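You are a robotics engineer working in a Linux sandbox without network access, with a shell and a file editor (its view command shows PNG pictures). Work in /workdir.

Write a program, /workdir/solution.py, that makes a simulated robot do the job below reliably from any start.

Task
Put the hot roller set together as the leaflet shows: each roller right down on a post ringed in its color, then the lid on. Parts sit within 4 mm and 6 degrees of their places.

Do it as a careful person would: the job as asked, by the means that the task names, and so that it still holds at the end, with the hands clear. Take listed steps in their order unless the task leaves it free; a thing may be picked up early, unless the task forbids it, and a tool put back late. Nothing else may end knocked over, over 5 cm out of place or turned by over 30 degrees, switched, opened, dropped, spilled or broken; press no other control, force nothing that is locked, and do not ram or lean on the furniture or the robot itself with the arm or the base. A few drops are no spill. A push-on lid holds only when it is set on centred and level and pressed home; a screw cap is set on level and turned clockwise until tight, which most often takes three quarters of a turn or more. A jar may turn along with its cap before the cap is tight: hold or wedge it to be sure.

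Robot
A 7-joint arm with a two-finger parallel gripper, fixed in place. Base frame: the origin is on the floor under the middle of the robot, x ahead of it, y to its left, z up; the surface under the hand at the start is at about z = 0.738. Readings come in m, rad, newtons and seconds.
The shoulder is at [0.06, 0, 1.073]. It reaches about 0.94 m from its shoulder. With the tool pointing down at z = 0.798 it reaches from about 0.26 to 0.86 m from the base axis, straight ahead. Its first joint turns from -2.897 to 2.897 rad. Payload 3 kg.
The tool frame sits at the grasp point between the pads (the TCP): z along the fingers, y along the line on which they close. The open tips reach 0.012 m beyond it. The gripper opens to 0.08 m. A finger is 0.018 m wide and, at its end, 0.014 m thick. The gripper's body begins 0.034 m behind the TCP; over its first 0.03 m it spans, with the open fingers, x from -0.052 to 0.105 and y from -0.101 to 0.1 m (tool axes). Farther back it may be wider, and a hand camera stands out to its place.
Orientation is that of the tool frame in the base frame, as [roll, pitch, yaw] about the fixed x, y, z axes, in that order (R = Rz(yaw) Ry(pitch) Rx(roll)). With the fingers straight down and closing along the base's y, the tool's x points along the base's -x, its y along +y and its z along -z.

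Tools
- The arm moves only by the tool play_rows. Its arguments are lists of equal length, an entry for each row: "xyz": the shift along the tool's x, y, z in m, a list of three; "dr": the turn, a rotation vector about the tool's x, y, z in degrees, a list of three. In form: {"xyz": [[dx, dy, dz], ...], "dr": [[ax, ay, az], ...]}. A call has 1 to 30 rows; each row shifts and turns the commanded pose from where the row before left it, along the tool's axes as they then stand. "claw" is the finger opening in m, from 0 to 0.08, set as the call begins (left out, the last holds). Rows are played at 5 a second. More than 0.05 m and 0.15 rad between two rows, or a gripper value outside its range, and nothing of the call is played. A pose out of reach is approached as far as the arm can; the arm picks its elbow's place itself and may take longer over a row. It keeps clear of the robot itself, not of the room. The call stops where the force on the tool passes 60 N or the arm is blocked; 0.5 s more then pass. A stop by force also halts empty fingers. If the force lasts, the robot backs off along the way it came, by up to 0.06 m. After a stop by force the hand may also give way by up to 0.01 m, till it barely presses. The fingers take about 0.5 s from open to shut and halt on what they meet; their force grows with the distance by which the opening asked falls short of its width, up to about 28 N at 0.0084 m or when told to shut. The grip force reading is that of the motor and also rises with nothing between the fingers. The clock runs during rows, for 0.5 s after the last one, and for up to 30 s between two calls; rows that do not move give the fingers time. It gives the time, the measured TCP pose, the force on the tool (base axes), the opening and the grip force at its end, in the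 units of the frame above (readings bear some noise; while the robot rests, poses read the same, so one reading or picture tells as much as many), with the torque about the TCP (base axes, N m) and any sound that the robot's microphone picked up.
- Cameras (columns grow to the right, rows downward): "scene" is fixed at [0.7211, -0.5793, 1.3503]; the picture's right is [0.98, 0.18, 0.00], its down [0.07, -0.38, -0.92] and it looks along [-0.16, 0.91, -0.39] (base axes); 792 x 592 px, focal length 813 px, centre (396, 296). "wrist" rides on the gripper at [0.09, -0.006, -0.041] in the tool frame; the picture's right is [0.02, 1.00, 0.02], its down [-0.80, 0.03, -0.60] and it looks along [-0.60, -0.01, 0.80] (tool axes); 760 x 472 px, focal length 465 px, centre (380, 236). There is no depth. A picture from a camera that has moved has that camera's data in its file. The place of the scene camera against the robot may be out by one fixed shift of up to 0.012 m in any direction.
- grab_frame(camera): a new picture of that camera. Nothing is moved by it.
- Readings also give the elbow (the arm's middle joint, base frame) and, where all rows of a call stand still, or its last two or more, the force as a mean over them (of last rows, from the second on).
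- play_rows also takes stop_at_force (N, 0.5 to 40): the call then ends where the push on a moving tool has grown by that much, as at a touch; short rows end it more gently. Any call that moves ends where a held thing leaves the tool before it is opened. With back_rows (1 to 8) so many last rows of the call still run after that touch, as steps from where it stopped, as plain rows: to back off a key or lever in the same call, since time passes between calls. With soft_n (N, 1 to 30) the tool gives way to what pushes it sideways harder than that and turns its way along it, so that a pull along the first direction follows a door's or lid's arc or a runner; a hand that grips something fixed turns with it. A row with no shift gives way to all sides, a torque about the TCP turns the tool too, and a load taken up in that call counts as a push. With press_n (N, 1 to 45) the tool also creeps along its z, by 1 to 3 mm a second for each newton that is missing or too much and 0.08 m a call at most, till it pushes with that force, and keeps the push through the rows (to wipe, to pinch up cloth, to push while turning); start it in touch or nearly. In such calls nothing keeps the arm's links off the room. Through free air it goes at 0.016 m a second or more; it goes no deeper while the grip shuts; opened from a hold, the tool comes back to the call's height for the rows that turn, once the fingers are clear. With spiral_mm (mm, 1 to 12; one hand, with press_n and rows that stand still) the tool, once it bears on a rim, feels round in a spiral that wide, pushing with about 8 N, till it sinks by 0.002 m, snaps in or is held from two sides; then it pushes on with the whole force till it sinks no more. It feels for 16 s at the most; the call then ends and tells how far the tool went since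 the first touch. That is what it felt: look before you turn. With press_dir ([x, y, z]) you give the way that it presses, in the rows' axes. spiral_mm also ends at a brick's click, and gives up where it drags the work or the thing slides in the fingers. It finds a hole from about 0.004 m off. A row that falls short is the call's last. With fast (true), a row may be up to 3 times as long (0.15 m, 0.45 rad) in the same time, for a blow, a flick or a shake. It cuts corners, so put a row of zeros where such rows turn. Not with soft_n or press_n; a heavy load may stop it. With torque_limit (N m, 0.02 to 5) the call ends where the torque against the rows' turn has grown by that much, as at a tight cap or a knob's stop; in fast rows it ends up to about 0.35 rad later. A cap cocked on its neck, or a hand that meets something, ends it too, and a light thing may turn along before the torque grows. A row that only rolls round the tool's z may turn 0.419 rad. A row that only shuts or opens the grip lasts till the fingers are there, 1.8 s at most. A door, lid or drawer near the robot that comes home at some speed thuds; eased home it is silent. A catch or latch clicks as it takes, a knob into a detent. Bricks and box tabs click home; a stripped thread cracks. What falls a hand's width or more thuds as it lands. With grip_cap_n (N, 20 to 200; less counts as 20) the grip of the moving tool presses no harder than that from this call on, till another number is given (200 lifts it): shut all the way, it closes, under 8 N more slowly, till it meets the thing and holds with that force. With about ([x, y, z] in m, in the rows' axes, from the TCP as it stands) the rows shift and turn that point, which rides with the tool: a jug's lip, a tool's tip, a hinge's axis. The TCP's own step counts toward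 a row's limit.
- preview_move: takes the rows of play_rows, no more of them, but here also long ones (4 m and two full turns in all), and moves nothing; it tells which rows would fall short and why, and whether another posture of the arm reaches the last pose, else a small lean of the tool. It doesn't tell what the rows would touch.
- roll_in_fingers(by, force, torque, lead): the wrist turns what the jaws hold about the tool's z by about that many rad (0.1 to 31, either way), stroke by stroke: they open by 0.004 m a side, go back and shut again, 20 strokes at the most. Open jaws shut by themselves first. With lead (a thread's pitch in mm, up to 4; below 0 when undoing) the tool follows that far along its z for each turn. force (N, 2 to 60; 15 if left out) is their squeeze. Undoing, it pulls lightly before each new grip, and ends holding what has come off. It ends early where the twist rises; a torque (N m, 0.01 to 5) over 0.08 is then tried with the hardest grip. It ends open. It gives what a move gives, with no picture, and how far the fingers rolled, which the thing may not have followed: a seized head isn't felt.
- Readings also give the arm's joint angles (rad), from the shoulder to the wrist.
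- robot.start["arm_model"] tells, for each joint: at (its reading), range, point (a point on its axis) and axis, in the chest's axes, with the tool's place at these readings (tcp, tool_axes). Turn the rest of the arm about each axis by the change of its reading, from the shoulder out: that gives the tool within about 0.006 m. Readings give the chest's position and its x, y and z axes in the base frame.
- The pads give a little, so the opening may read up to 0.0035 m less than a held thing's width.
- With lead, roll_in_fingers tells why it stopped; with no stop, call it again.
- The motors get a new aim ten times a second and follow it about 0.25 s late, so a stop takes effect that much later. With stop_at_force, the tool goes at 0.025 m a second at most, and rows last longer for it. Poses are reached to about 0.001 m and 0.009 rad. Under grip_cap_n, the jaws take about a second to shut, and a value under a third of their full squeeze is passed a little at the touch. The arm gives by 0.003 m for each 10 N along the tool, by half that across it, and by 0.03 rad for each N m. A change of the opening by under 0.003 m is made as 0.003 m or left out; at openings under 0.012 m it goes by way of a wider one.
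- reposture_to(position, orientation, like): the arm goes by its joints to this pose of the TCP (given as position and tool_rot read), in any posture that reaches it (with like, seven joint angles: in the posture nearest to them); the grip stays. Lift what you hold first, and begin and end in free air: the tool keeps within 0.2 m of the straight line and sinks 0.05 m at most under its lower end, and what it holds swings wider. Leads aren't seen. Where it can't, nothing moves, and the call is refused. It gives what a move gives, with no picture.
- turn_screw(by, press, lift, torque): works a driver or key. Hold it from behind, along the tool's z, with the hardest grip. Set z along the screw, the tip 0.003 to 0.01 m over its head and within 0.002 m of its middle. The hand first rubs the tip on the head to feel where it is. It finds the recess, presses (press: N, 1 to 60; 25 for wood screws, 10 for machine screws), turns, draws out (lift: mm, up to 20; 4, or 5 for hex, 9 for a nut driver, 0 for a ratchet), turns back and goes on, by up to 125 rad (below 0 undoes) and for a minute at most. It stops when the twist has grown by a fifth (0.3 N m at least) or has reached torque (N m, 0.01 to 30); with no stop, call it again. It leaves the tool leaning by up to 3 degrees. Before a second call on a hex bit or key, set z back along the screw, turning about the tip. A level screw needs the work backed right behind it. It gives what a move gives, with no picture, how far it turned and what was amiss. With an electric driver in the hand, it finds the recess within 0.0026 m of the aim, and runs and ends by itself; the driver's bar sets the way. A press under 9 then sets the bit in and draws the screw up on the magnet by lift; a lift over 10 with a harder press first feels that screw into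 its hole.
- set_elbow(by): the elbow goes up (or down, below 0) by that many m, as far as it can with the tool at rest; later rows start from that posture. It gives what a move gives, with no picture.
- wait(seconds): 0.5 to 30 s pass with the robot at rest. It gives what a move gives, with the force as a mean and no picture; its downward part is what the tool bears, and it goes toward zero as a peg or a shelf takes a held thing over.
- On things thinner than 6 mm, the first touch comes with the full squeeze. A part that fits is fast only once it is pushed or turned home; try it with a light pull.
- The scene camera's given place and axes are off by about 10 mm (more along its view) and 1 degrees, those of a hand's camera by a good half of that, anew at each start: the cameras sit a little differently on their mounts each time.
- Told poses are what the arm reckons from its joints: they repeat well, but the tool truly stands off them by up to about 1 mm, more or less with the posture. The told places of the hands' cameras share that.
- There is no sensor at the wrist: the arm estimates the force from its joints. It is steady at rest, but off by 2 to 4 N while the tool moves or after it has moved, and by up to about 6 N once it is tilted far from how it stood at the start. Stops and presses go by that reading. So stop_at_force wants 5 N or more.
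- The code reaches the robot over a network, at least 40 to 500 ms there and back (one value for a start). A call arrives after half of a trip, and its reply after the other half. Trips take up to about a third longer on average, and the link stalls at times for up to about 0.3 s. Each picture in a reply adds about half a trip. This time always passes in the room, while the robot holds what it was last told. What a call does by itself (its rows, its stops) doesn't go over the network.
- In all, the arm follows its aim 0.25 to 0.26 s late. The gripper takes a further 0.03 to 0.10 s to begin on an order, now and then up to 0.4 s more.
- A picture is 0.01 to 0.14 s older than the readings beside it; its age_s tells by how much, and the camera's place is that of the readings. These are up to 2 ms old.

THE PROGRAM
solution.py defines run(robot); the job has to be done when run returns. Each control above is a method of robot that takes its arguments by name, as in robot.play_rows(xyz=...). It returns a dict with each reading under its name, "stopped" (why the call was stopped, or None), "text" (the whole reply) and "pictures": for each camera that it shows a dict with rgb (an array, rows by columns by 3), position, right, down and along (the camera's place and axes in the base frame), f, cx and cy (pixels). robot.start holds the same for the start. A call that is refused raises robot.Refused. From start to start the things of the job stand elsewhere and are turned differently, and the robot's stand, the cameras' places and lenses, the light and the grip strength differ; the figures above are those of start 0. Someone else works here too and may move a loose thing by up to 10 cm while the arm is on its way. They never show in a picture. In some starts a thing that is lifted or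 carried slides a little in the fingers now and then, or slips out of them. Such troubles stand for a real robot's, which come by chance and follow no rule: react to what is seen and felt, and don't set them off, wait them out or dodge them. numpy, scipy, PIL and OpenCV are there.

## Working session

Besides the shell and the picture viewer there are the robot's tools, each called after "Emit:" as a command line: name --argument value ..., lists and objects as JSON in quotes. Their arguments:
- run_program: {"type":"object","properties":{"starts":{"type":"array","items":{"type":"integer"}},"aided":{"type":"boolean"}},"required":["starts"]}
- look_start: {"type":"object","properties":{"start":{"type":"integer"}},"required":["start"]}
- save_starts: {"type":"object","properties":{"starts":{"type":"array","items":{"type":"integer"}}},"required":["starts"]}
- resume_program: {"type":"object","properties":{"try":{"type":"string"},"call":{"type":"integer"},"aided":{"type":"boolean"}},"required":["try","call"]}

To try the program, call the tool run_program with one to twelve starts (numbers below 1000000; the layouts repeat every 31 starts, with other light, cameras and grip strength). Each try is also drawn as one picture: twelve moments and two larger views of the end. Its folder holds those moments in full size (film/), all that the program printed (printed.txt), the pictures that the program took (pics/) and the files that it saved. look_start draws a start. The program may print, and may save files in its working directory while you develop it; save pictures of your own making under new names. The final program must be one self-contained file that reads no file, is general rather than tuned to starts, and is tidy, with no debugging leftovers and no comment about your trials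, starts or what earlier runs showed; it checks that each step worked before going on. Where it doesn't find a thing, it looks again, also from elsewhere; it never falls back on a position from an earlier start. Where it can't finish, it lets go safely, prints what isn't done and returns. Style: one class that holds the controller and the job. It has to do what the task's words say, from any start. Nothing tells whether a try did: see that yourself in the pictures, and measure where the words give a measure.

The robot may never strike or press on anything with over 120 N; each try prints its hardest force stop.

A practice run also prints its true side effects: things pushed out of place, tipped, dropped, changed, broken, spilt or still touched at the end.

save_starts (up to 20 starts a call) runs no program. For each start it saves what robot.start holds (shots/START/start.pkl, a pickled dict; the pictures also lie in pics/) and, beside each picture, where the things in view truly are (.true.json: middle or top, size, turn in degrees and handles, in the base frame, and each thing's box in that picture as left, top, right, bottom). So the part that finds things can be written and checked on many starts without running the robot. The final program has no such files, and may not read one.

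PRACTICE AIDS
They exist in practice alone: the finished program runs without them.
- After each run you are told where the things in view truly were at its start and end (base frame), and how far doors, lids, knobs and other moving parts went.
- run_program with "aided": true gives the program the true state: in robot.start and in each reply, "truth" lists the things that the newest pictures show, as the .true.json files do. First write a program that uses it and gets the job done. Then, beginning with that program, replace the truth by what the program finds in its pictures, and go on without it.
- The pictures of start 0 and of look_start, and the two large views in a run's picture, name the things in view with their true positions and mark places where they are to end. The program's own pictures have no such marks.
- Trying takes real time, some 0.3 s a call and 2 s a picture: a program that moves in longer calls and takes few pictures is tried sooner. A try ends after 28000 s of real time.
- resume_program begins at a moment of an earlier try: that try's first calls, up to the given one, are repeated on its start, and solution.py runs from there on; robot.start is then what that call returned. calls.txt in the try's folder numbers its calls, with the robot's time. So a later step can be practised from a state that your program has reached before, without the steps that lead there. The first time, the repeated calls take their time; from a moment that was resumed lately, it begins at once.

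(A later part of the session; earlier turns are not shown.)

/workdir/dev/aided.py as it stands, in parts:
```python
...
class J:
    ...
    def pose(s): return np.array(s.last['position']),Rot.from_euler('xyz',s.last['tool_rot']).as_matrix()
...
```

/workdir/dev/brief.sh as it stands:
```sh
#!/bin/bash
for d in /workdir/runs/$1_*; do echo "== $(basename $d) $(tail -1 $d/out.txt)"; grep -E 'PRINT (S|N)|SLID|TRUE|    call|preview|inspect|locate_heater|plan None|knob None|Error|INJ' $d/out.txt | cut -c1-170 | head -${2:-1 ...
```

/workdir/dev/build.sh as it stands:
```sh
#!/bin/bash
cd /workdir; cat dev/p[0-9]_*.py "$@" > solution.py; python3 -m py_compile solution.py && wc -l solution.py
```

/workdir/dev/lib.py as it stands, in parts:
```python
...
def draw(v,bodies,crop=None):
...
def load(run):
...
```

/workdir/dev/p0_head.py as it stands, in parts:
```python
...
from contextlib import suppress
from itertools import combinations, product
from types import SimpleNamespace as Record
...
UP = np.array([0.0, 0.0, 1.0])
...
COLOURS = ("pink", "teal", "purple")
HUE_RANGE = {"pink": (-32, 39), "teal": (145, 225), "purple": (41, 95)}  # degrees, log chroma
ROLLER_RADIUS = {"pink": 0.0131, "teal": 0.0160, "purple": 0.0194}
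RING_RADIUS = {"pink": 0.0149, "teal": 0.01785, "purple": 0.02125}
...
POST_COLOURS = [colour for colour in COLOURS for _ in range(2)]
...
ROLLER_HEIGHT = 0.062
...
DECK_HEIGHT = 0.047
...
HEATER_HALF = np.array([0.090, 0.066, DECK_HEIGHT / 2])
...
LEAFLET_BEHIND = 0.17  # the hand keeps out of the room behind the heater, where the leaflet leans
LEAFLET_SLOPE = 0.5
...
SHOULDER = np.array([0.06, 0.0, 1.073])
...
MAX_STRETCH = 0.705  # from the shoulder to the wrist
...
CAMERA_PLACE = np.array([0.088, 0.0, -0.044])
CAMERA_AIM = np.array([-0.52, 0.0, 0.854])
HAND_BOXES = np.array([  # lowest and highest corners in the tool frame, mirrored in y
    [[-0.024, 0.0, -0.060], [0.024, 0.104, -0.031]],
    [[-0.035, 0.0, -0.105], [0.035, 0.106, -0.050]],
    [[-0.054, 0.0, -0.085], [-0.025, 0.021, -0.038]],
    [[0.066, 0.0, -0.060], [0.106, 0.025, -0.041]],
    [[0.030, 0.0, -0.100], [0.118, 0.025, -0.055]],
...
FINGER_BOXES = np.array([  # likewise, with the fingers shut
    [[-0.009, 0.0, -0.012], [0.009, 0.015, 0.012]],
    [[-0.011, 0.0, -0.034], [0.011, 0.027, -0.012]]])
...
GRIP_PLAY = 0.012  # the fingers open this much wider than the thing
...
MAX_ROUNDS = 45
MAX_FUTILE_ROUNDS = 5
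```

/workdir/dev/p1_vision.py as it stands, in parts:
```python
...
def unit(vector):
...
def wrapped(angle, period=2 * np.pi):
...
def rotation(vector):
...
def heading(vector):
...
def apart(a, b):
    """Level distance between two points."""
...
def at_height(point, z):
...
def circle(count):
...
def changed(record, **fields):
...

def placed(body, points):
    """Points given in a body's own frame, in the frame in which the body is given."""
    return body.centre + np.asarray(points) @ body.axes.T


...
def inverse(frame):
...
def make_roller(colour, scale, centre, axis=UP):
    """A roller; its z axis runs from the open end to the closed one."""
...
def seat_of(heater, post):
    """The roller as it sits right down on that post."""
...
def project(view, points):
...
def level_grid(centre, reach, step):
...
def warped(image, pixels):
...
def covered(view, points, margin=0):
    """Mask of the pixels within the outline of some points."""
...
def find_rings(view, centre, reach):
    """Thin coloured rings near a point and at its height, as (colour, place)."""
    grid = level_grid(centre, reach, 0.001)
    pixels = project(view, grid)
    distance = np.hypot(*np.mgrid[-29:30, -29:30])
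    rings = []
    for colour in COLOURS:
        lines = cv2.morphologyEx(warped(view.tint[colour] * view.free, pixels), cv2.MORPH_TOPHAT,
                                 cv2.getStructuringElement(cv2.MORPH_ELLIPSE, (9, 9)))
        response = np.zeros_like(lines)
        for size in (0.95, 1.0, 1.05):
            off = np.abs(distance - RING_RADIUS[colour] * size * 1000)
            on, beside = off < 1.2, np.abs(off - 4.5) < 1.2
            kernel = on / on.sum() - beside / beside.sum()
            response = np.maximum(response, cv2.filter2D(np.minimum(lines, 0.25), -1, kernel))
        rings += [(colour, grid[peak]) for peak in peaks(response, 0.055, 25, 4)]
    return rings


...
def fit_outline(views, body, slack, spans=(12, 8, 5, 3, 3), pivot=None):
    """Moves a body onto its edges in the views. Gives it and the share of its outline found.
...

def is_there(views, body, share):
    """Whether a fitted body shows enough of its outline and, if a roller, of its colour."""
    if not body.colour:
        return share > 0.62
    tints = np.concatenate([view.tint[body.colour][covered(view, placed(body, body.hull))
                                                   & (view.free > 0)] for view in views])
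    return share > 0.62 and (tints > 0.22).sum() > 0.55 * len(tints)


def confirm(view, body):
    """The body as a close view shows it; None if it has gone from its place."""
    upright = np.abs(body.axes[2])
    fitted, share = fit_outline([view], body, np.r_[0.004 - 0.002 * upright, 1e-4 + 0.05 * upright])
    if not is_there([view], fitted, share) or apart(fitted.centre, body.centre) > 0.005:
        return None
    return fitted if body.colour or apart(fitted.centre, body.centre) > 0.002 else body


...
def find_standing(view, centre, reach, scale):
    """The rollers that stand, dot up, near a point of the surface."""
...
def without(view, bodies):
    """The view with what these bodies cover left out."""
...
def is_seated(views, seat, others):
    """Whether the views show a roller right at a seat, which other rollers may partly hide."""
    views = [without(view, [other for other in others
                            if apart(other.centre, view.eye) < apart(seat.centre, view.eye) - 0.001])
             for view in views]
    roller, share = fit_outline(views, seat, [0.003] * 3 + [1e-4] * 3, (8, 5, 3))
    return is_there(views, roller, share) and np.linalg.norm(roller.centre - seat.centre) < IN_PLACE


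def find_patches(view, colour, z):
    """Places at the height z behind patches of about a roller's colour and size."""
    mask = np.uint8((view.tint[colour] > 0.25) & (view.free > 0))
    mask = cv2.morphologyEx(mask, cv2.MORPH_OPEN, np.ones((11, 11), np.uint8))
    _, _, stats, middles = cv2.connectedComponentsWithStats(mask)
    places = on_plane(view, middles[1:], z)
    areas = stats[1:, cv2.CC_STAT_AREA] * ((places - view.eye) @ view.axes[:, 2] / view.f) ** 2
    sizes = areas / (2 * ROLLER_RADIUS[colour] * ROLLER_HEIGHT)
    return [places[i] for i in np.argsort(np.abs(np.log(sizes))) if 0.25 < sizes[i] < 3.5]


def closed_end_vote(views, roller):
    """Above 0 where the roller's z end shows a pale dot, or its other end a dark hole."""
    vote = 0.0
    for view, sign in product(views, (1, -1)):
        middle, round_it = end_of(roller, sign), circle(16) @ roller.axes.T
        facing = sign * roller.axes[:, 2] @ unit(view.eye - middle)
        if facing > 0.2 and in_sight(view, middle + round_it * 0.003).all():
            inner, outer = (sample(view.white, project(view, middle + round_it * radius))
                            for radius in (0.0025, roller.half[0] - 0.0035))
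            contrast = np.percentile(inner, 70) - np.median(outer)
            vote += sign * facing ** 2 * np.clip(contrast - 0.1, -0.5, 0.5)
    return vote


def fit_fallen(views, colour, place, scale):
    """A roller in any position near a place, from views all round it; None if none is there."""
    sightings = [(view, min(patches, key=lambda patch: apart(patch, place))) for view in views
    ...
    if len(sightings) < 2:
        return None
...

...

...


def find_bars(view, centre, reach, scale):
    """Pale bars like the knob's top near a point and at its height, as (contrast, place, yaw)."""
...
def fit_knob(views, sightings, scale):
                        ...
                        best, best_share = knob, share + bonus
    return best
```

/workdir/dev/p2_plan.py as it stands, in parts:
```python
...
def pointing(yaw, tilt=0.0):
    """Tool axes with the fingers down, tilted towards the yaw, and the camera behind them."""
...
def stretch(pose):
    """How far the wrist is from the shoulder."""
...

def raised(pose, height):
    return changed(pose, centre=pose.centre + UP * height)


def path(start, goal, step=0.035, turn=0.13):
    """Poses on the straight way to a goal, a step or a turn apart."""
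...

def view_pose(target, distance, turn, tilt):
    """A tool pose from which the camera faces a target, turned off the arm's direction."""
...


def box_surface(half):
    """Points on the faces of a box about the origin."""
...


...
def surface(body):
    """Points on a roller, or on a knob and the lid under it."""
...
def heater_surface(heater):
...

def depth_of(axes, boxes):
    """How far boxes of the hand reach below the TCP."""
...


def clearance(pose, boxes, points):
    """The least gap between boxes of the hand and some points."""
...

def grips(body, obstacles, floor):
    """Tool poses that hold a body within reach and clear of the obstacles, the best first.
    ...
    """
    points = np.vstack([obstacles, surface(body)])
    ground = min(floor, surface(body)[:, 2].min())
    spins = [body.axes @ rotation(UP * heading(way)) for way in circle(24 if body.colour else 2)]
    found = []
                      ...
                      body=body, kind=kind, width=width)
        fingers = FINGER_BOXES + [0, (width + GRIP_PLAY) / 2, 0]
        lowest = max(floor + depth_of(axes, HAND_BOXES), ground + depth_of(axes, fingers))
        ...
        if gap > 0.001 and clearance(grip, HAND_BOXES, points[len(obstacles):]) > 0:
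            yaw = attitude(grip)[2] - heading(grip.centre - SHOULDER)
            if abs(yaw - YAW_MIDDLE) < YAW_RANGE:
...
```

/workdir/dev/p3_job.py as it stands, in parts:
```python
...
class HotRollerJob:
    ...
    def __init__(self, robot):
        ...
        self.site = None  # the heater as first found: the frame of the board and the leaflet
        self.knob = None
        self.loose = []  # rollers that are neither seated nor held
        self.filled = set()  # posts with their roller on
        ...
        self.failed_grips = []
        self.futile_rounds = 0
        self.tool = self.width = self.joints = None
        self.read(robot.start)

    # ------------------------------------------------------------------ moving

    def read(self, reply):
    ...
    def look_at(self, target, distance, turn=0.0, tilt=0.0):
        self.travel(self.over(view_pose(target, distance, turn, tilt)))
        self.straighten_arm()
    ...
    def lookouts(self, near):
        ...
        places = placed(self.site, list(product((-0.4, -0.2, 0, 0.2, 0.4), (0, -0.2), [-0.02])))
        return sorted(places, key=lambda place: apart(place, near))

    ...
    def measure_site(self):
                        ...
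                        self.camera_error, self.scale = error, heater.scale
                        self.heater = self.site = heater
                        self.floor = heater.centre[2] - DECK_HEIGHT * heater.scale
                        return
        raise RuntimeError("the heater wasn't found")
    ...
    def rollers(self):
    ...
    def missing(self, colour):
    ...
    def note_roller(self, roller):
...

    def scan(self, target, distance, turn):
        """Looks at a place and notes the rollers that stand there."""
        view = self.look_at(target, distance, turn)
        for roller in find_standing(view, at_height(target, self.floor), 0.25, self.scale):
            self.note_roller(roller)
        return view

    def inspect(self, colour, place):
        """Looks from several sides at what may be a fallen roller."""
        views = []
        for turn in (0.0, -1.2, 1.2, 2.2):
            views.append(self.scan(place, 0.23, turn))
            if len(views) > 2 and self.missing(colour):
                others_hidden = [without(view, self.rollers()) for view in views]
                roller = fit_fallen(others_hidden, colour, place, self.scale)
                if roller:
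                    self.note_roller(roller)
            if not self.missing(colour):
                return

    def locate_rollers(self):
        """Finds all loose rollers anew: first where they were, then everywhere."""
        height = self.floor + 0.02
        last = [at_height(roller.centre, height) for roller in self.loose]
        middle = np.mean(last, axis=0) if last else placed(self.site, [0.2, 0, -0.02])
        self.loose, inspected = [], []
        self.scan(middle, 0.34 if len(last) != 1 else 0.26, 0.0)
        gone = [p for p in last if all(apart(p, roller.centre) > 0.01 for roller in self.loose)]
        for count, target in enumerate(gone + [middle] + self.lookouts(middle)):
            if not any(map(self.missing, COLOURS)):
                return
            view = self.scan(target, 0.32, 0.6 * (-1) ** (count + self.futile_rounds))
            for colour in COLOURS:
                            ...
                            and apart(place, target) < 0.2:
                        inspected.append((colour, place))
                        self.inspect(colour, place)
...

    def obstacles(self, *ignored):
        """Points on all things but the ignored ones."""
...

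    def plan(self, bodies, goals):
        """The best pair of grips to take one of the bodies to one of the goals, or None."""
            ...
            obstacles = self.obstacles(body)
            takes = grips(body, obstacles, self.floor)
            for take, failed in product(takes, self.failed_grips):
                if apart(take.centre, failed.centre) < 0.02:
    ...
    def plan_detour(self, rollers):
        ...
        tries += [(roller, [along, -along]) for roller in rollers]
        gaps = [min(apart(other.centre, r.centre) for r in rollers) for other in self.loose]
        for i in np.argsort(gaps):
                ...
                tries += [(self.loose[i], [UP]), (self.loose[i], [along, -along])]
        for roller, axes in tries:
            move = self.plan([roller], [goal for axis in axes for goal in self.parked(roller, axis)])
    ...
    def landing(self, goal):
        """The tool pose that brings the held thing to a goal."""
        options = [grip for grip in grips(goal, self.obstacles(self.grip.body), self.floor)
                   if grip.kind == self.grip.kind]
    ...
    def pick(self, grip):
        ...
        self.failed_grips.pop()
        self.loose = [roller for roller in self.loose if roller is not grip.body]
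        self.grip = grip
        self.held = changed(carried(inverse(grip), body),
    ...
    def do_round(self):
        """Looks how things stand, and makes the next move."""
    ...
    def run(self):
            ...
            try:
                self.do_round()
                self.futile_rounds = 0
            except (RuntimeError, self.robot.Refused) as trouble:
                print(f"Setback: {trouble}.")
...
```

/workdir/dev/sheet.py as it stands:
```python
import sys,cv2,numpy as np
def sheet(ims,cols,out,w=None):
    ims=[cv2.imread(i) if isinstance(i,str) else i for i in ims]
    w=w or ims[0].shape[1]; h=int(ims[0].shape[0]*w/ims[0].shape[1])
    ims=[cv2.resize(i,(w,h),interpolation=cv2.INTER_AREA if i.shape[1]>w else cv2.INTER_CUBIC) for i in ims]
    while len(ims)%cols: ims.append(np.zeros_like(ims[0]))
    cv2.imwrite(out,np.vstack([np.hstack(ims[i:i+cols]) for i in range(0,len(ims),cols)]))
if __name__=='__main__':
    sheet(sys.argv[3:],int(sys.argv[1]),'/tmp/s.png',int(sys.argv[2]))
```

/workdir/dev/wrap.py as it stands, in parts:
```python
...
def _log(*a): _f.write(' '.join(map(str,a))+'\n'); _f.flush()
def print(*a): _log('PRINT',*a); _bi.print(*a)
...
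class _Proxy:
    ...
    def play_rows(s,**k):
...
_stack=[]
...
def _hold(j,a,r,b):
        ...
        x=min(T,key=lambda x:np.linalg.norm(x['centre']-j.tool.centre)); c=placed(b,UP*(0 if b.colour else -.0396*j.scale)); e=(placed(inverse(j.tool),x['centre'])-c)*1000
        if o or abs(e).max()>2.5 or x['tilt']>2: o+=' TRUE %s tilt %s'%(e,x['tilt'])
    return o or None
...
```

```bash
cd /workdir && dev/brief.sh 009; grep -h reposture runs/009_*/out.txt | cut -c1-190 | head; python3 - <<'EOF'
import pickle,numpy as np
np.set_printoptions(precision=1,suppress=True,linewidth=250)
for s in(22,14):
    P=pickle.load(open(f'/workdir/runs/009_start{s}/log.pkl','rb'))[2]; print(' '.join('%d'%round(p[2]['joint angles'][2]*10) for p in P))
EOF
```

```text
== 009_start14 cpu 26 time 270 calls 163 pics 47
== 009_start22 cpu 26 time 330 calls 180 pics 55
163/p48 t295 check_hold  TRUE [ 3.  -0.1 -2. ] tilt 0
    reposture 3 [0.77, 0.072, -0.852, 2.058, 0.063, 1.035, -0.049] [-0.038, 0.047, -0.03, 2.059, 0.002, 1.033, -0.005] 2.4 None [-0.2 -0.2 -0.3]
-3 0 1 3 0 2 1 0 -1 -1 0 2 1 0 -1 -2 -1 -1 1 -1 -2 -3 -3 -2 0 -1 -3 -1 -1 -2 -2 -4 -4 -4 -1 -2 -3 -3 -1 -1 -2 1 -1 1 -1 0 3 -1 -5 -2 -2 -1 -3 -2 0
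-2 -1 0 1 -1 1 0 -1 -2 -1 1 0 -1 -1 -1 1 0 -2 -1 -2 0 -1 -2 -1 1 0 -1 -2 -1 -2 0 -1 -3 -2 -2 0 -1 2 1 2 0 1 2 1 1 1 0
```

```bash
cd /workdir && python3 - <<'EOF'
s=open('dev/p1_vision.py').read()
s=s.replace('''    roller, share = fit_outline(views, seat, [0.003] * 3 + [1e-4] * 3, (8, 5, 3))
''','''    fits = [fit_outline(views, raised(seat, height), [0.003] * 3 + [1e-4] * 3, (8, 5, 3))
            for height in (0.0, 0.006, 0.012)]
    roller, share = max(fits, key=lambda fit: fit[1])
''').replace("    return fitted if body.colour or apart(fitted.centre, body.centre) > 0.002 else body","    return fitted if body.colour else body  # the knob is known better from its two views")
s=s.replace('''def placed(body''','''def raised(body, height):
    return changed(body, centre=body.centre + UP * height)


def placed(body''')
open('dev/p1_vision.py','w').write(s)
s=open('dev/p2_plan.py').read()
s=s.replace('''def raised(pose, height):
    return changed(pose, centre=pose.centre + UP * height)


''','')
open('dev/p2_plan.py','w').write(s)
EOF
python3 dev/t8.py 008 | tail -8
cat > dev/inj.py <<'EOF'
_rng=None; _left=3; SEED=0; PROB=.45
def INJECT(s,k):
    global _rng,_left
    if _rng is None: _rng=np.random.default_rng(int(s.start['position'][0]*1e4+s.start['position'][2]*1e7)+SEED)
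    j=s.job
    if j.held and _left and _stack[-2:]==['put_on_heater','travel'] and len(k['xyz'])>9 and _rng.random()<PROB:
        _left-=1; n=int(_rng.integers(3,len(k['xyz'])-1))
        r=s.r.play_rows(xyz=k['xyz'][:n],dr=(np.array(k['dr'][:n])+np.r_[_rng.normal(0,6,2),0]/n*(np.abs(k['dr'][:n]).max()<6)).tolist())
        _log('INJ drop',j.held.colour,n,len(k['xyz']),placed(inverse(j.site),r['position'])*1000)
        s.r.play_rows(xyz=[np.r_[_rng.normal(0,.008,2),0].tolist()]*3,dr=[[0,0,0]]*3,claw=min(j.width+.015,.08)); s.n+=2
        return dict(xyz=[[0,0,0]],dr=[[0,0,0]],claw=0.)
EOF
dev/build.sh dev/wrap.py dev/inj.py
```

```text
68
1362 solution.py
```

Emit:
run_program --starts '[1,8,11,16]' --aided true

```text
start 1: the program ran to its end; ended at 810 s after 401 calls; force stops 0; side effects: none; picture: runs/010_start1/film.png
truly, at the start (base frame, m): small pink roller middle [0.558, 0.359, 0.779], turned 38.0 degrees; small pink roller middle [0.697, 0.324, 0.779], turned -178.0 degrees; medium teal roller middle [0.791, 0.341, 0.779], turned -110.0 degrees; medium teal roller middle [0.615, 0.447, 0.779], turned -70.0 degrees; large purple roller middle [0.634, 0.268, 0.779], turned 97.0 degrees; large purple roller middle [0.668, 0.469, 0.779], turned -167.0 degrees; heater lid middle [0.32, 0.671, 0.796], turned 32.0 degrees; roller heater middle [0.493, 0.509, 0.793], turned -46.0 degrees; roller board middle [0.5, 0.515, 0.746], turned -46.0 degrees
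truly, at the end (base frame, m): small pink roller middle [0.454, 0.509, 0.806], turned -71.0 degrees; small pink roller middle [0.434, 0.528, 0.824], turned 155.0 degrees; medium teal roller middle [0.791, 0.341, 0.779], turned -110.0 degrees; medium teal roller middle [0.491, 0.23, 0.773], turned 164.0 degrees; large purple roller middle [0.634, 0.268, 0.779], turned 97.0 degrees; large purple roller middle [0.287, 0.45, 0.773], turned -153.0 degrees; heater lid middle [0.32, 0.671, 0.796], turned 32.0 degrees; roller heater middle [0.493, 0.509, 0.793], turned -46.0 degrees; roller board middle [0.5, 0.515, 0.746], turned -46.0 degrees; roller leaflet middle [0.718, 0.689, 0.875], turned -46.0 degrees
Setback: it slipped out of the fingers.
Setback: no pink roller can be gripped.
Setback: it slipped out of the fingers.
Setback: it slipped out of the fingers.
Setback: no pink roller can be gripped.
Setback: no pink roller can be gripped.
Setback: no pink roller can be gripped.
Not done. Not in place: a pink roller, a teal roller, a teal roller, a purple roller, a purple roller, the lid.

start 8: the program ran to its end; ended at 466 s after 255 calls; force stops 0; side effects: none; picture: runs/010_start8/film.png
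truly, at the start (base frame, m): small pink roller middle [0.446, 0.403, 0.785], turned -84.0 degrees; small pink roller middle [0.597, 0.359, 0.785], turned -179.0 degrees; medium teal roller middle [0.646, 0.453, 0.785], turned -12.0 degrees; medium teal roller middle [0.509, 0.468, 0.785], turned -22.0 degrees; large purple roller middle [0.513, 0.297, 0.785], turned 49.0 degrees; large purple roller middle [0.619, 0.494, 0.785], turned 168.0 degrees; heater lid middle [0.203, 0.76, 0.803], turned 134.0 degrees; roller heater middle [0.405, 0.582, 0.801], turned -47.0 degrees
truly, at the end (base frame, m): small pink roller middle [0.344, 0.603, 0.833], turned -69.0 degrees; medium teal roller middle [0.646, 0.453, 0.785], turned -12.0 degrees; medium teal roller middle [0.509, 0.468, 0.785], turned -22.0 degrees; large purple roller middle [0.513, 0.297, 0.785], turned 49.0 degrees; large purple roller middle [0.619, 0.494, 0.785], turned 168.0 degrees; heater lid middle [0.203, 0.76, 0.803], turned 134.0 degrees
Setback: it slipped out of the fingers.
Setback: a pink roller wasn't found.
Setback: a pink roller wasn't found.
Setback: a pink roller wasn't found.
Setback: a pink roller wasn't found.
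Setback: a pink roller wasn't found.
Not done. Not in place: a pink roller, a teal roller, a teal roller, a purple roller, a purple roller, the lid.

start 11: the program ran to its end; ended at 492 s after 289 calls; force stops 0; side effects: none; picture: runs/010_start11/film.png
truly, at the start (base frame, m): small pink roller middle [0.576, 0.271, 0.778], turned 125.0 degrees; small pink roller middle [0.749, 0.246, 0.778], turned -171.0 degrees; medium teal roller middle [0.792, 0.266, 0.778], turned 17.0 degrees; medium teal roller middle [0.641, 0.346, 0.778], turned 170.0 degrees; large purple roller middle [0.635, 0.194, 0.778], turned 155.0 degrees; large purple roller middle [0.717, 0.352, 0.778], turned 35.0 degrees; heater lid middle [0.39, 0.7, 0.796], turned -15.0 degrees; roller heater middle [0.538, 0.455, 0.793], turned -51.0 degrees; roller board middle [0.546, 0.461, 0.743], turned -51.0 degrees
truly, at the end (base frame, m): small pink roller middle [0.479, 0.481, 0.826], turned 125.0 degrees; small pink roller middle [0.526, 0.52, 0.826], turned 174.0 degrees; medium teal roller middle [0.511, 0.441, 0.826], turned 0.0 degrees; medium teal roller middle [0.559, 0.479, 0.826], turned -13.0 degrees; large purple roller middle [0.548, 0.394, 0.826], turned 124.0 degrees; large purple roller middle [0.597, 0.433, 0.826], turned 19.0 degrees; heater lid middle [0.538, 0.456, 0.836], turned -52.0 degrees; roller heater middle [0.539, 0.455, 0.793], turned -51.0 degrees; roller board middle [0.546, 0.461, 0.743], turned -51.0 degrees; roller leaflet middle [0.756, 0.63, 0.873], turned -51.0 degrees
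Setback: it slipped out of the fingers.
Setback: it slipped out of the fingers.
Setback: it slipped out of the fingers.
Done: all six rollers are down on their posts and the lid is on.

start 16: the program ran to its end; ended at 598 s after 318 calls; force stops 0; side effects: none; picture: runs/010_start16/film.png
truly, at the start (base frame, m): small pink roller middle [0.495, 0.351, 0.781], turned 166.0 degrees; small pink roller middle [0.638, 0.298, 0.781], turned -45.0 degrees; medium teal roller middle [0.725, 0.374, 0.781], turned 156.0 degrees; medium teal roller middle [0.558, 0.398, 0.781], turned -107.0 degrees; large purple roller middle [0.579, 0.305, 0.781], turned 47.0 degrees; large purple roller middle [0.624, 0.51, 0.781], turned -172.0 degrees; heater lid middle [0.266, 0.779, 0.799], turned -112.0 degrees
truly, at the end (base frame, m): small pink roller middle [0.445, 0.596, 0.828], turned -149.0 degrees; small pink roller middle [0.399, 0.556, 0.828], turned -75.0 degrees; medium teal roller middle [0.56, 0.384, 0.766], turned 153.0 degrees; medium teal roller middle [0.558, 0.451, 0.766], turned 179.0 degrees; large purple roller middle [0.579, 0.305, 0.781], turned 47.0 degrees; large purple roller middle [0.624, 0.51, 0.781], turned -172.0 degrees; heater lid middle [0.266, 0.779, 0.799], turned -112.0 degrees
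Setback: it slipped out of the fingers.
Setback: it slipped out of the fingers.
Setback: it slipped out of the fingers.
Setback: a teal roller wasn't found.
Setback: a teal roller wasn't found.
Setback: a teal roller wasn't found.
Setback: a teal roller wasn't found.
Not done. Not in place: a teal roller, a teal roller, a purple roller, a purple roller, the lid.
```

```bash
cd /workdir && dev/brief.sh 010 16 | grep -v 'slipped' | cut -c1-130
```

```text
== 010_start1 cpu 42 time 810 calls 401 pics 143
INJ drop pink 6 13 [ 93.7 -29.7 121.5]
63/p21 t114 inspect pink; [127.6   4.6 -25.8]
63/p21 t114 plan None
63/p21 t114 plan None
63/p21 t114 plan None
71/p23 t133 check_hold  TRUE [2.9 0.2 1. ] tilt 0
89/p30 t172 inspect pink; [129.    8.4 -25.8]
91/p31 t177 plan None
91/p31 t177 plan None
91/p31 t177 plan None
119/p41 t238 inspect pink; [124.9   8.2 -25.8]
121/p42 t242 plan None
121/p42 t242 plan None
129/p44 t257 check_hold SLID [ 0.9 -0.2  2. ] [-0. -0. -0.] TRUE [-0.  -0.3 -0.4] tilt 88
150/p52 t304 inspect pink; [  -4.5 -198.6  -25.8]
== 010_start11 cpu 33 time 492 calls 289 pics 89
INJ drop teal 9 15 [ 63.5  22.  128.8]
103/p31 t167 inspect teal; [245.7 -39.3 -28.5]
103/p31 t167 plan None
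103/p31 t167 plan None
111/p33 t181 check_hold  TRUE [-0.  -0.3 -0.3] tilt 90
130/p40 t216 inspect teal; [ 101.7 -191.   -28.5]
INJ drop teal 14 30 [  95.7 -142.3  150.3]
158/p48 t263 inspect teal; [ 151.3 -276.4  -28.5]
INJ drop teal 24 30 [  83.2 -116.4  158.8]
196/p62 t330 inspect teal; [-131.4 -210.2  -28.5]
== 010_start16 cpu 34 time 598 calls 318 pics 125
INJ drop teal 3 16 [293.8 102.7  79.2]
81/p25 t141 inspect teal; [293.3  45.5 -27.5]
INJ drop teal 4 11 [171.8 -18.1 126.1]
109/p34 t186 inspect teal; [296.5  44.7 -27.5]
109/p34 t186 plan None
138/p44 t251 inspect teal; [128.5  19.9 -27.5]
INJ drop teal 6 16 [ 242.  -167.9  136.8]
168/p54 t303 inspect teal; [151.9  -2.1 -27.5]
179/p59 t325 inspect teal; [186.5 -42.1 -27.5]
PRINT Setback: a teal roller wasn't found.
219/p78 t404 inspect teal; [159.1  -5.6 -27.5]
PRINT Setback: a teal roller wasn't found.
257/p96 t479 inspect teal; [151.1  -0.8 -27.5]
== 010_start8 cpu 20 time 465 calls 255 pics 113
INJ drop pink 4 17 [287.8  -6.8 128.3]
45/p17 t76 inspect pink; [408.5  13.7 -28.1]
PRINT Setback: a pink roller wasn't found.
129/p53 t231 inspect pink; [404.7  20.9 -28.1]
PRINT Setback: a pink roller wasn't found.
PRINT Setback: a pink roller wasn't found.
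201/p87 t365 inspect pink; [405.2  20.1 -28.1]
PRINT Setback: a pink roller wasn't found.
PRINT Setback: a pink roller wasn't found.
PRINT Not done. Not in place: a pink roller, a teal roller, a teal roller, a purple roller, a purple roller, the lid.
```

```bash
cd /workdir && cat > /tmp/a.py <<'EOF'
import sys; sys.path.insert(0,'dev')
from lib import *
ims=[]
for run,I in(('010_start8',(15,16)),('010_start16',(51,53)),('010_start1',(-1,-2))):
    H,get,P=load(run); ims+=[draw(get(i),[]) for i in I]
sheet(ims,3,'/tmp/s.png',500)
EOF
python3 /tmp/a.py; grep -vE 'check_posts|plan None|inspect' runs/010_start1/out.txt | sed -n '12,52p' | sed 's/; teal.*; pink/; pink/; s/locate_rollers.*pink/pink/' | cut -c1-150 | grep -v lower
```

```text
PRINT Setback: it slipped out of the fingers.
63/p21 t114 pink [127.2  12.3  12.8] axis [-95.3  30.3   0.9]
65/p21 t114 plan grip k0 [128.6  46.4  44.7] lean [0. 0.] psi 126 cost 0.29; grip k0 [ 200.  -190.    38.7] lean [0. 0.] psi 2 cost 0.01
69/p22 t127 pick [-0.8 -0.  15. ]; 28.8
71/p23 t133 check_hold  TRUE [2.9 0.2 1. ] tilt 0
75/p23 t145 set_down 
91/p31 t177 pink [127.2  12.3  12.7] axis [-95.1  30.9   0.8]; teal [ 197.9 -195.4   26.4]
93/p31 t177 plan grip k0 [149.4  98.8  44.8] lean [0. 0.] psi 7 cost 0.01; grip k0 [-100.  -190.    38.7] lean [0. 0.] psi -3 cost 0.01
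97/p32 t190 pick [-0.4  0.  15.2]; 35.3
103/p33 t207 set_down 
121/p42 t242 pink [127.4  12.3  12.6] axis [-95.1  31.    0.2]; purple [-100.  -189.2   26.1]
123/p42 t242 plan grip k9 [121.4  14.2  18.3] lean [ -0.  -20.1] psi 77 cost 0.48; grip k9 [  -6.4 -190.    12.4] lean [  0. -20.] psi 81 cost 0.16
127/p43 t253 pick [ 7.4 -0.   2.7]; 22.1
129/p44 t257 check_hold SLID [ 0.9 -0.2  2. ] [-0. -0. -0.] TRUE [-0.  -0.3 -0.4] tilt 88
134/p44 t271 set_down 
150/p52 t304 pink [  -0.4 -189.9    7. ] axis [-100.     0.5    1. ]
152/p52 t304 plan grip k8 [  -8.8 -189.8   13.1] lean [-0.  -0.6] psi 81 cost 0.04; grip k8 [  -8.5 -190.    12.8] lean [0. 0.] psi 81 cost 0.04
156/p53 t314 pick [ 7.8 -0.   6.5]; 21.6
158/p54 t316 check_hold  TRUE [ 0.  -0.4 -0.2] tilt 90
162/p54 t330 set_down 
172/p59 t349 pink [-86.7  22.   29.8]; teal [327.   99.   30.3]; purple [-100.9 -189.6   26.3]
PRINT Setback: no pink roller can be gripped.
192/p68 t390 pink [  -0.9 -196.4    7.5] axis [-100.     0.1    0. ]
194/p68 t390 plan grip k8 [  -9.3 -196.4   13.5] lean [ 0. -0.] psi 81 cost 0.04; grip k8 [  -8.5 -190.    12.8] lean [0. 0.] psi 81 cost 0.04
198/p69 t400 pick [ 8.  -0.   6.5]; 21.6
200/p70 t403 check_hold  TRUE [ 0.7 -0.8 -0.5] tilt 90
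205/p70 t417 set_down 
221/p78 t449 pink [   0.2 -189.6    7.1] axis [-100.    -0.4    0.2]
223/p78 t449 plan grip k8 [  -8.3 -189.7   13.1] lean [ 0.  -0.1] psi 81 cost 0.04; grip k8 [  -8.5 -190.    12.8] lean [0. 0.] psi 81 cost 0.04
227/p79 t459 pick [8.8 0.  6.2]; 21.6
```

View /tmp/s.png

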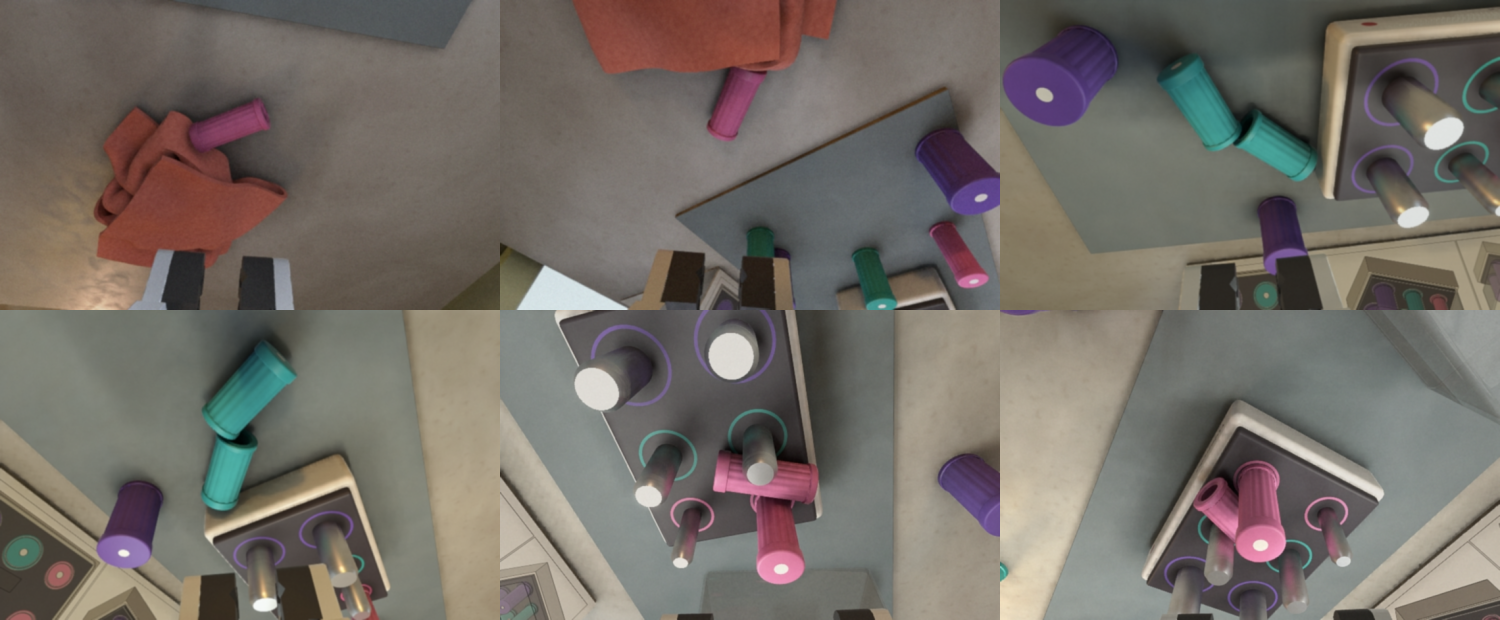

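```bash
cd /workdir && python3 - <<'EOF'
s=open('dev/p1_vision.py').read()
a=s.index("def is_there("); b=s.index("def confirm(")
s=s[:a]+'''def tinted_shares(views, roller):
    """The shares of a roller's area, and of a band round it, that show its colour."""
    counts, hull = np.zeros((2, 2)), placed(roller, roller.hull)
    for view in views:
        band = covered(view, hull, 8) & ~covered(view, hull, 3)
        for count, area in zip(counts, (covered(view, hull), band)):
            tints = view.tint[roller.colour][area & (view.free > 0)]
            count += (tints > LEAST_TINT).sum(), len(tints)
    return counts[:, 0] / np.maximum(counts[:, 1], 1)


def is_there(views, body, share):
    """Whether a fitted body shows enough of its outline and, if a roller, of its colour."""
    if share <= 0.62 or not body.colour:
        return share > 0.62
    inside, around = tinted_shares(views, body)
    return inside > 0.55 and around < 0.5


'''+s[b:]
a=s.index("def find_patches("); b=s.index("def closed_end_vote(")
s=s[:a]+'''def find_patches(view, colour, centre, reach):
    """Patches of a roller's colour and about its size, near a point and at its height."""
    grid = level_grid(centre, reach, 0.002)
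    mask = np.uint8(warped(view.tint[colour] * view.free, project(view, grid)) > LEAST_TINT)
    for operation, size in ((cv2.MORPH_TOPHAT, 41), (cv2.MORPH_OPEN, 7)):
        disc = cv2.getStructuringElement(cv2.MORPH_ELLIPSE, (size, size))
        mask = cv2.morphologyEx(mask, operation, disc)
    labels, count = ndimage.label(mask)
    patches = [grid[labels == label + 1] for label in range(count)]
    area = 2 * ROLLER_RADIUS[colour] * ROLLER_HEIGHT / 0.002 ** 2
    return [patch.mean(axis=0) for patch in patches if 0.25 < len(patch) / area < 4.5]


'''+s[b:]
a=s.index("def fit_fallen("); b=s.index("def find_bars(")
s=s[:a]+'''def guess_fallen(views, colour, near, centres, scale):
    """Rollers in all positions, each at the centre where it fits the colour best; best first."""
    images = [np.float32(np.where(view.tint[colour] > LEAST_TINT, view.free, -view.free)[::3, ::3])
              for view in views]
    pixels = [project(view, centres) / 3 for view in views]
    guesses = []
    for axis in [UP, *circle(24)[:12], *unit(circle(16) + 0.5 * UP), *unit(circle(10) + 1.5 * UP)]:
        roller, score = make_roller(colour, scale, near, axis), 0
        hull = placed(roller, roller.hull)
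        for view, image, at in zip(views, images, pixels):
            window = changed(view, free=np.ones((81, 81)), f=view.f / 3,
                             middle=40 - (project(view, near) - view.middle) / 3)
            inside = covered(window, hull)
            band = covered(window, hull, 4) & ~inside
            kernel = inside / inside.sum() - 0.7 * band / max(band.sum(), 1)
            score = score + warped(cv2.filter2D(image, -1, kernel), at)
        guesses.append((score.max(), changed(roller, centre=centres.reshape(-1, 3)[score.argmax()])))
    return [roller for _, roller in sorted(guesses, key=lambda guess: -guess[0])]


def fit_fallen(views, colour, place, scale):
    """A roller in any position near a place, from views all round it; None if none is there."""
    centres = np.vstack([level_grid(place + UP * z, 0.068, 0.004)
                         for z in np.arange(-0.016, 0.11, 0.005)])
    near = guess_fallen(views, colour, place, centres, scale)[0].centre
    best, best_score = None, 0.0
    for guess in guess_fallen(views, colour, near, centres, scale)[:5]:
        roller, share = fit_outline(views, guess, [0.01] * 3 + [0.3, 0.3, 1e-4],
                                    (15, 12, 8, 5, 3, 3))
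        inside, around = tinted_shares(views, roller)
        if is_there(views, roller, share) and share + inside - around > best_score:
            best, best_score = roller, share + inside - around
    vote = closed_end_vote(views, best) if best else 0.0
    if abs(vote) < 0.01:
        return None
    return make_roller(colour, scale, best.centre, np.sign(vote) * best.axes[:, 2])


'''+s[b:]
open('dev/p1_vision.py','w').write(s)
s=open('dev/p0_head.py').read()
s=s.replace("ROLLER_RADIUS =","LEAST_TINT = 0.22\nROLLER_RADIUS =")
open('dev/p0_head.py','w').write(s)
EOF
cat > dev/t9.py <<'EOF'
from lib import *
import os,re
E=[];ims=[]
for d in sorted(sum([glob.glob(f'runs/{a}_*') for a in sys.argv[1:]],[])):
    H,get,P=load(os.path.basename(d))
    for m in list(re.finditer(r'/p(\d+) t\d+ inspect (\w+); \[(.*?)\]',open(d+'/out.txt').read()))[:12]:
        i=int(m[1]); c=m[2]; place=placed(H,np.array(m[3].split(),float)/1000)
        if not all('inspect' in P[k][5] for k in range(i-2,i+1)): continue
        V=[get(k) for k in range(i-2,i+1)]; T={tuple(np.round(x['centre'],2)):x for v in V for x in v.truth if x['name'].endswith('roller')}.values()
        known=[make_roller(x['name'].split()[1],H.scale,np.array(x['centre'])) for x in T if x['tilt']<5]; F=[x for x in T if x['tilt']>=5 and c in x['name']]
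        W=[without(v,known) for v in V]; t0=time.time(); r=fit_fallen(W,c,place,H.scale); t0=time.time()-t0
        if r is None:
            if any(apart(x['centre'],place)<.06 for x in F): print(d[5:],i,'miss'); ims+=[draw(v,[make_roller(c,.01,place)],300) for v in V]
            continue
        x=min(F,key=lambda x:np.linalg.norm(x['centre']-r.centre),default=dict(centre=place,tilt=999))
        e=np.r_[(r.centre-x['centre'])*1000,np.degrees(np.arccos(r.axes[2,2]))-x['tilt'],fit_outline(W,r,[1e-5]*6,(3,))[1]*100,tinted_shares(W,r)*100,closed_end_vote(W,r)*100];E.append(e)
        if abs(e[:3]).max()>2.5 or abs(e[3])>5: print(d[5:],i,e); ims+=[draw(v,[r],250) for v in V]
print(len(E),np.min(E,0),np.max(E,0),'%.1fs'%t0)
if ims: sheet(ims[:12],6,'/tmp/s.png',250)
EOF
python3 dev/t9.py 010; python3 dev/t8.py 008 | tail -4; python3 dev/t2.py | grep -E '^(miss|extra)' | head
```

```text
010_start16 34 miss
010_start16 54 miss
010_start16 78 miss
010_start16 96 miss
010_start16 114 miss
010_start8 17 miss
010_start8 53 miss
010_start8 87 miss
19 [-1.6 -0.9 -1.8 -1.3 83.  76.5  0.   5.3] [ 0.5  1.7  0.6  0.2 99.6 96.3 12.4 14.1] 0.8s
68
miss start22/ rollers 0 small pink roller
```

```bash
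cd /workdir && python3 - <<'EOF'
s=open('dev/t9.py').read()
s=s.replace("print(d[5:],i,'miss'); ims+=[draw(v,[make_roller(c,.01,place)],300) for v in V]","""
                C=np.vstack([level_grid(place+UP*z,.068,.004) for z in np.arange(-.016,.11,.005)]); g=guess_fallen(W,c,guess_fallen(W,c,place,C,H.scale)[0].centre,C,H.scale)[0]; r,sh=fit_outline(W,g,[.01]*3+[.3,.3,1e-4],(15,12,8,5,3,3))
                print(d[5:],i,'miss %.2f'%sh,tinted_shares(W,r)*100,'%.3f'%closed_end_vote(W,r)); ims+=[draw(v,[r,g],220) for v in V]*(i in(34,54,17,53))""")
open('dev/t9.py','w').write(s)
EOF
python3 dev/t9.py 010
```

```text
010_start16 34 miss 0.96 [96.5  0. ] 0.000
010_start16 54 miss 0.92 [95.8 12. ] 0.000
010_start16 78 miss 0.92 [96.  11.8] 0.000
010_start16 96 miss 0.91 [95.8 10.3] -0.058
010_start16 114 miss 0.91 [95.6 11.5] 0.000
010_start8 17 miss 0.86 [95.  25.8] 0.008
010_start8 53 miss 0.84 [94.9 25. ] 0.006
010_start8 87 miss 0.87 [94.7 25. ] 0.006
19 [-1.6 -0.9 -1.8 -1.3 83.  76.5  0.   5.3] [ 0.5  1.7  0.6  0.2 99.6 96.3 12.4 14.1] 0.7s
```

View /tmp/s.png

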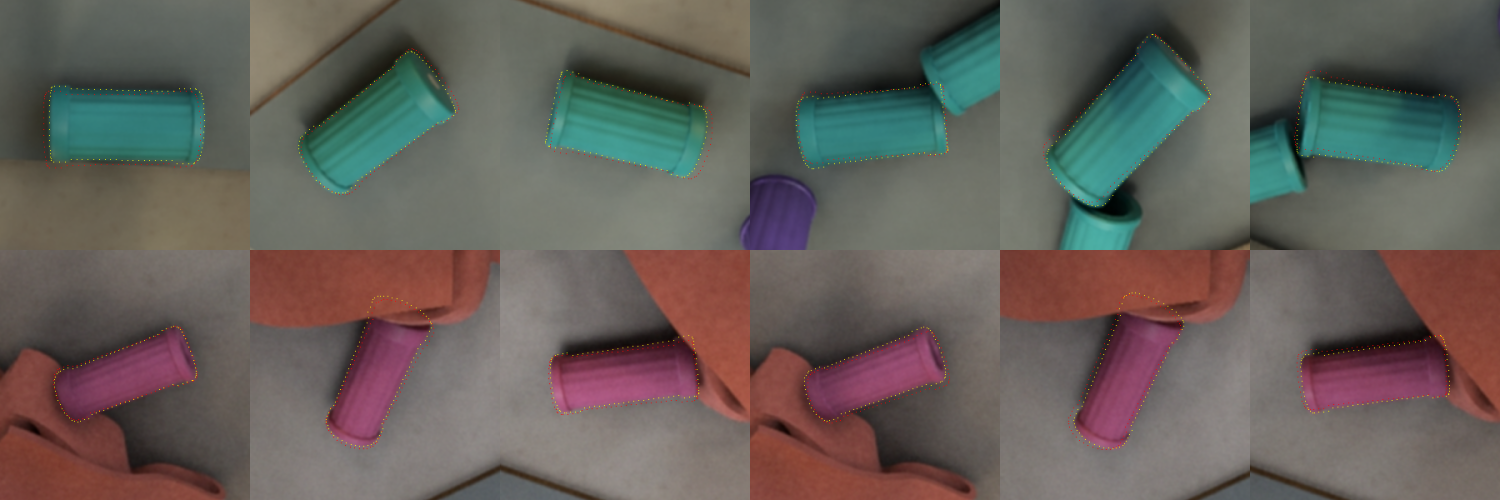

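```bash
cd /workdir && python3 - <<'EOF'
def cut(s,a,b,new):
    i=s.index(a); j=s.index(b,i); return s[:i]+new+s[j:]
def rep(s,a,b):
    assert a in s,a
    return s.replace(a,b)
s=open('dev/p1_vision.py').read()
s=cut(s,"    vote = closed_end_vote(views, best)","def find_bars(","    return best\n\n\n")
s=rep(s,'''    """A roller in any position near a place, from views all round it; None if none is there."""
''','''    """A roller in any position near a place, from views all round it; None if none is there.

    Which of its ends is the closed one is left open.
    """
''')
open('dev/p1_vision.py','w').write(s)

s=open('dev/p2_plan.py').read()
s=cut(s,"def view_pose(","def box_surface(",'''def view_pose(target, distance, turn, tilt, obstacles):
    """A tool pose from which the camera faces a target, turned off the arm's direction.

    It is swung back about the target as far as the arm's reach and the obstacles call for.
    """
    bearing = rotation(UP * heading(target - SHOULDER))
    for back in np.arange(0, 0.8, 0.04):
        axes = bearing @ rotation([0, -back, 0]) @ pointing(turn, tilt)
        pose = Record(centre=target - axes @ (CAMERA_PLACE + distance * CAMERA_AIM), axes=axes)
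        if stretch(pose) < MAX_STRETCH - 0.005 and clearance(pose, HAND_BOXES, obstacles) > 0.015:
            break
    return pose


''')
s=rep(s,"def depth_of(",'''def leaflet_surface(site):
    return placed(site, [[x, LEAFLET_BEHIND + LEAFLET_SLOPE * z, z - DECK_HEIGHT]
                         for x in np.arange(-0.3, 0.3, 0.015) for z in np.arange(0, 0.28, 0.015)])


def depth_of(''')
s=rep(s,'''    points = np.vstack([obstacles, surface(body)])
    ground = min(floor, surface(body)[:, 2].min())
''','''    itself = surface(body)
    floor = min(floor, itself[:, 2].min())
''')
s=cut(s,"        fingers = FINGER_BOXES + [0, (width","            yaw = attitude",'''        boxes = np.vstack([HAND_BOXES, FINGER_BOXES + [0, (width + GRIP_PLAY) / 2, 0]])
        if grip.centre[2] - depth_of(axes, boxes) < floor or stretch(grip) > MAX_STRETCH:
            continue
        gap = clearance(grip, boxes, obstacles)
        if gap > least_gap and clearance(grip, HAND_BOXES, itself) > 0:
''')
s=rep(s,"def grips(body, obstacles, floor):","def grips(body, obstacles, floor, least_gap=0.001):")
open('dev/p2_plan.py','w').write(s)

s=open('dev/p3_job.py').read()
s=rep(s,"view_pose(target, distance, turn, tilt)))","view_pose(target, distance, turn, tilt, self.leaflet)))")
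s=rep(s,"        self.knob = None\n","        self.leaflet = np.empty((0, 3))  # points on it\n        self.knob = None\n")
s=rep(s,"                        self.heater = self.site = heater\n","                        self.heater = self.site = heater\n                        self.leaflet = leaflet_surface(heater)\n")
s=cut(s,"    def obstacles(","    def plan(",'''    def obstacles(self, but=None):
        """Points on all things that are not in the hand, but for the one given."""
        bodies = [body for body in self.rollers() + [self.knob]
                  if body and not (but and np.allclose(body.centre, but.centre))]
        return np.vstack([self.leaflet, heater_surface(self.heater), *map(surface, bodies)])

''')
s=rep(s,"            takes = grips(body, obstacles, self.floor)\n","            takes = grips(body, obstacles, self.floor, 0.001 - 0.002 * min(self.futile_rounds, 2))\n")
s=rep(s,"self.obstacles(self.grip.body), self.floor)","self.obstacles(), self.floor, -0.001)")
s=rep(s,'''        self.loose = [roller for roller in self.loose if roller is not grip.body]
''','''        self.futile_rounds = 0
        self.loose = [roller for roller in self.loose if roller is not grip.body]
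        self.filled.discard(getattr(body, "post", None))
        self.knob = self.knob if body.colour else None
''')
s=cut(s,"        gaps = [min(apart","        for roller, axes in tries",'''        others = [(other, min(apart(other.centre, roller.centre) for roller in rollers))
                  for other in (self.rollers() if self.futile_rounds > 1 else self.loose)]
        for other, gap in sorted(others, key=lambda pair: pair[1]):
            if 0 < gap < 0.15:
                tries += [(other, [UP]), (other, [along, -along])]
''')
s=cut(s,"    def scan(","    def locate_rollers(",'''    def scan(self, target, distance, turn):
        """Looks at a place and notes the rollers that stand there."""
        view = self.look_at(target, distance, turn)
        unseated = without(view, [seat_of(self.heater, post) for post in self.filled])
        for roller in find_standing(unseated, at_height(target, self.floor), 0.25, self.scale):
            if (np.abs(placed(inverse(self.heater), roller.centre)) > HEATER_HALF)[:2].any():
                self.note_roller(roller)
        return view

    def tell_ends(self, roller, views):
        """The roller with its axis towards the closed end; looks at its ends where need be."""
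        axis = roller.axes[:, 2]
        vote = closed_end_vote(views, roller)
        turn = wrapped(heading(axis) - heading(roller.centre - SHOULDER), np.pi)
        for turn in (turn, max(turn - np.pi, -1.7) if turn > 0.6 else min(turn + np.pi, 3.2)):
            if abs(vote) < 0.04:
                view = self.look_at(roller.centre, 0.24, turn, 0.3)
                vote += closed_end_vote([without(view, self.rollers())], roller)
        return make_roller(roller.colour, self.scale, roller.centre, axis if vote > 0 else -axis)

    def inspect(self, colour, place):
        """Looks from several sides at what may be fallen rollers."""
        aside = 0.4 * (self.futile_rounds % 2)
        views = [self.scan(place, 0.23, turn + aside) for turn in (-1.3, -0.1, 1.1)]
        for _ in range(POST_COLOURS.count(colour)):
            views = [without(view, self.rollers()) for view in views]
            roller = self.missing(colour) and fit_fallen(views, colour, place, self.scale)
            if not roller:
                return
            self.note_roller(self.tell_ends(roller, views))

''')
s=cut(s,"            for colour in COLOURS:\n                for place in find_patches","                        inspected.append",'''            for colour in filter(self.missing, COLOURS):
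                unknown = without(view, self.rollers())
                places = find_patches(unknown, colour, at_height(target, height), 0.22)
                for place in sorted(filter(self.before_leaflet, places), key=partial(apart, target)):
                    new = all(c != colour or apart(p, place) > 0.04 for c, p in inspected)
                    if new and self.missing(colour):
''')
s=rep(s,"key=lambda place: apart(place, near))","key=partial(apart, near))")
s=rep(s,"                self.do_round()\n                self.futile_rounds = 0\n","                self.do_round()\n")
open('dev/p3_job.py','w').write(s)
s=open('dev/p0_head.py').read()
s=rep(s,"from itertools","from functools import partial\nfrom itertools")
s=rep(s,"MAX_FUTILE_ROUNDS = 5","MAX_FUTILE_ROUNDS = 6")
open('dev/p0_head.py','w').write(s)
EOF
cat > dev/ed.py <<'EOF'
class F:
    def __init__(s,p): s.p='/workdir/dev/'+p; s.s=open(s.p).read()
    def __enter__(s): return s
    def __exit__(s,e,*a):
        if e is None: open(s.p,'w').write(s.s)
    def cut(s,a,b,new): i=s.s.index(a); j=s.s.index(b,i); s.s=s.s[:i]+new+s.s[j:]
    def rep(s,a,b):
        assert a in s.s,a
        s.s=s.s.replace(a,b)
EOF
sed -i "s/abs(e).max()>2.5 or x\['tilt'\]>2:/abs(e).max()>2.5 or 2<x['tilt']<80:/" dev/wrap.py
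sed -i "s/|inspect|locate_heater|plan None|knob None|Error|INJ/|knob None|Error/; s/PRINT (S|N)|//" dev/brief.sh
dev/build.sh dev/wrap.py dev/inj.py
```

```text
1411 solution.py
```

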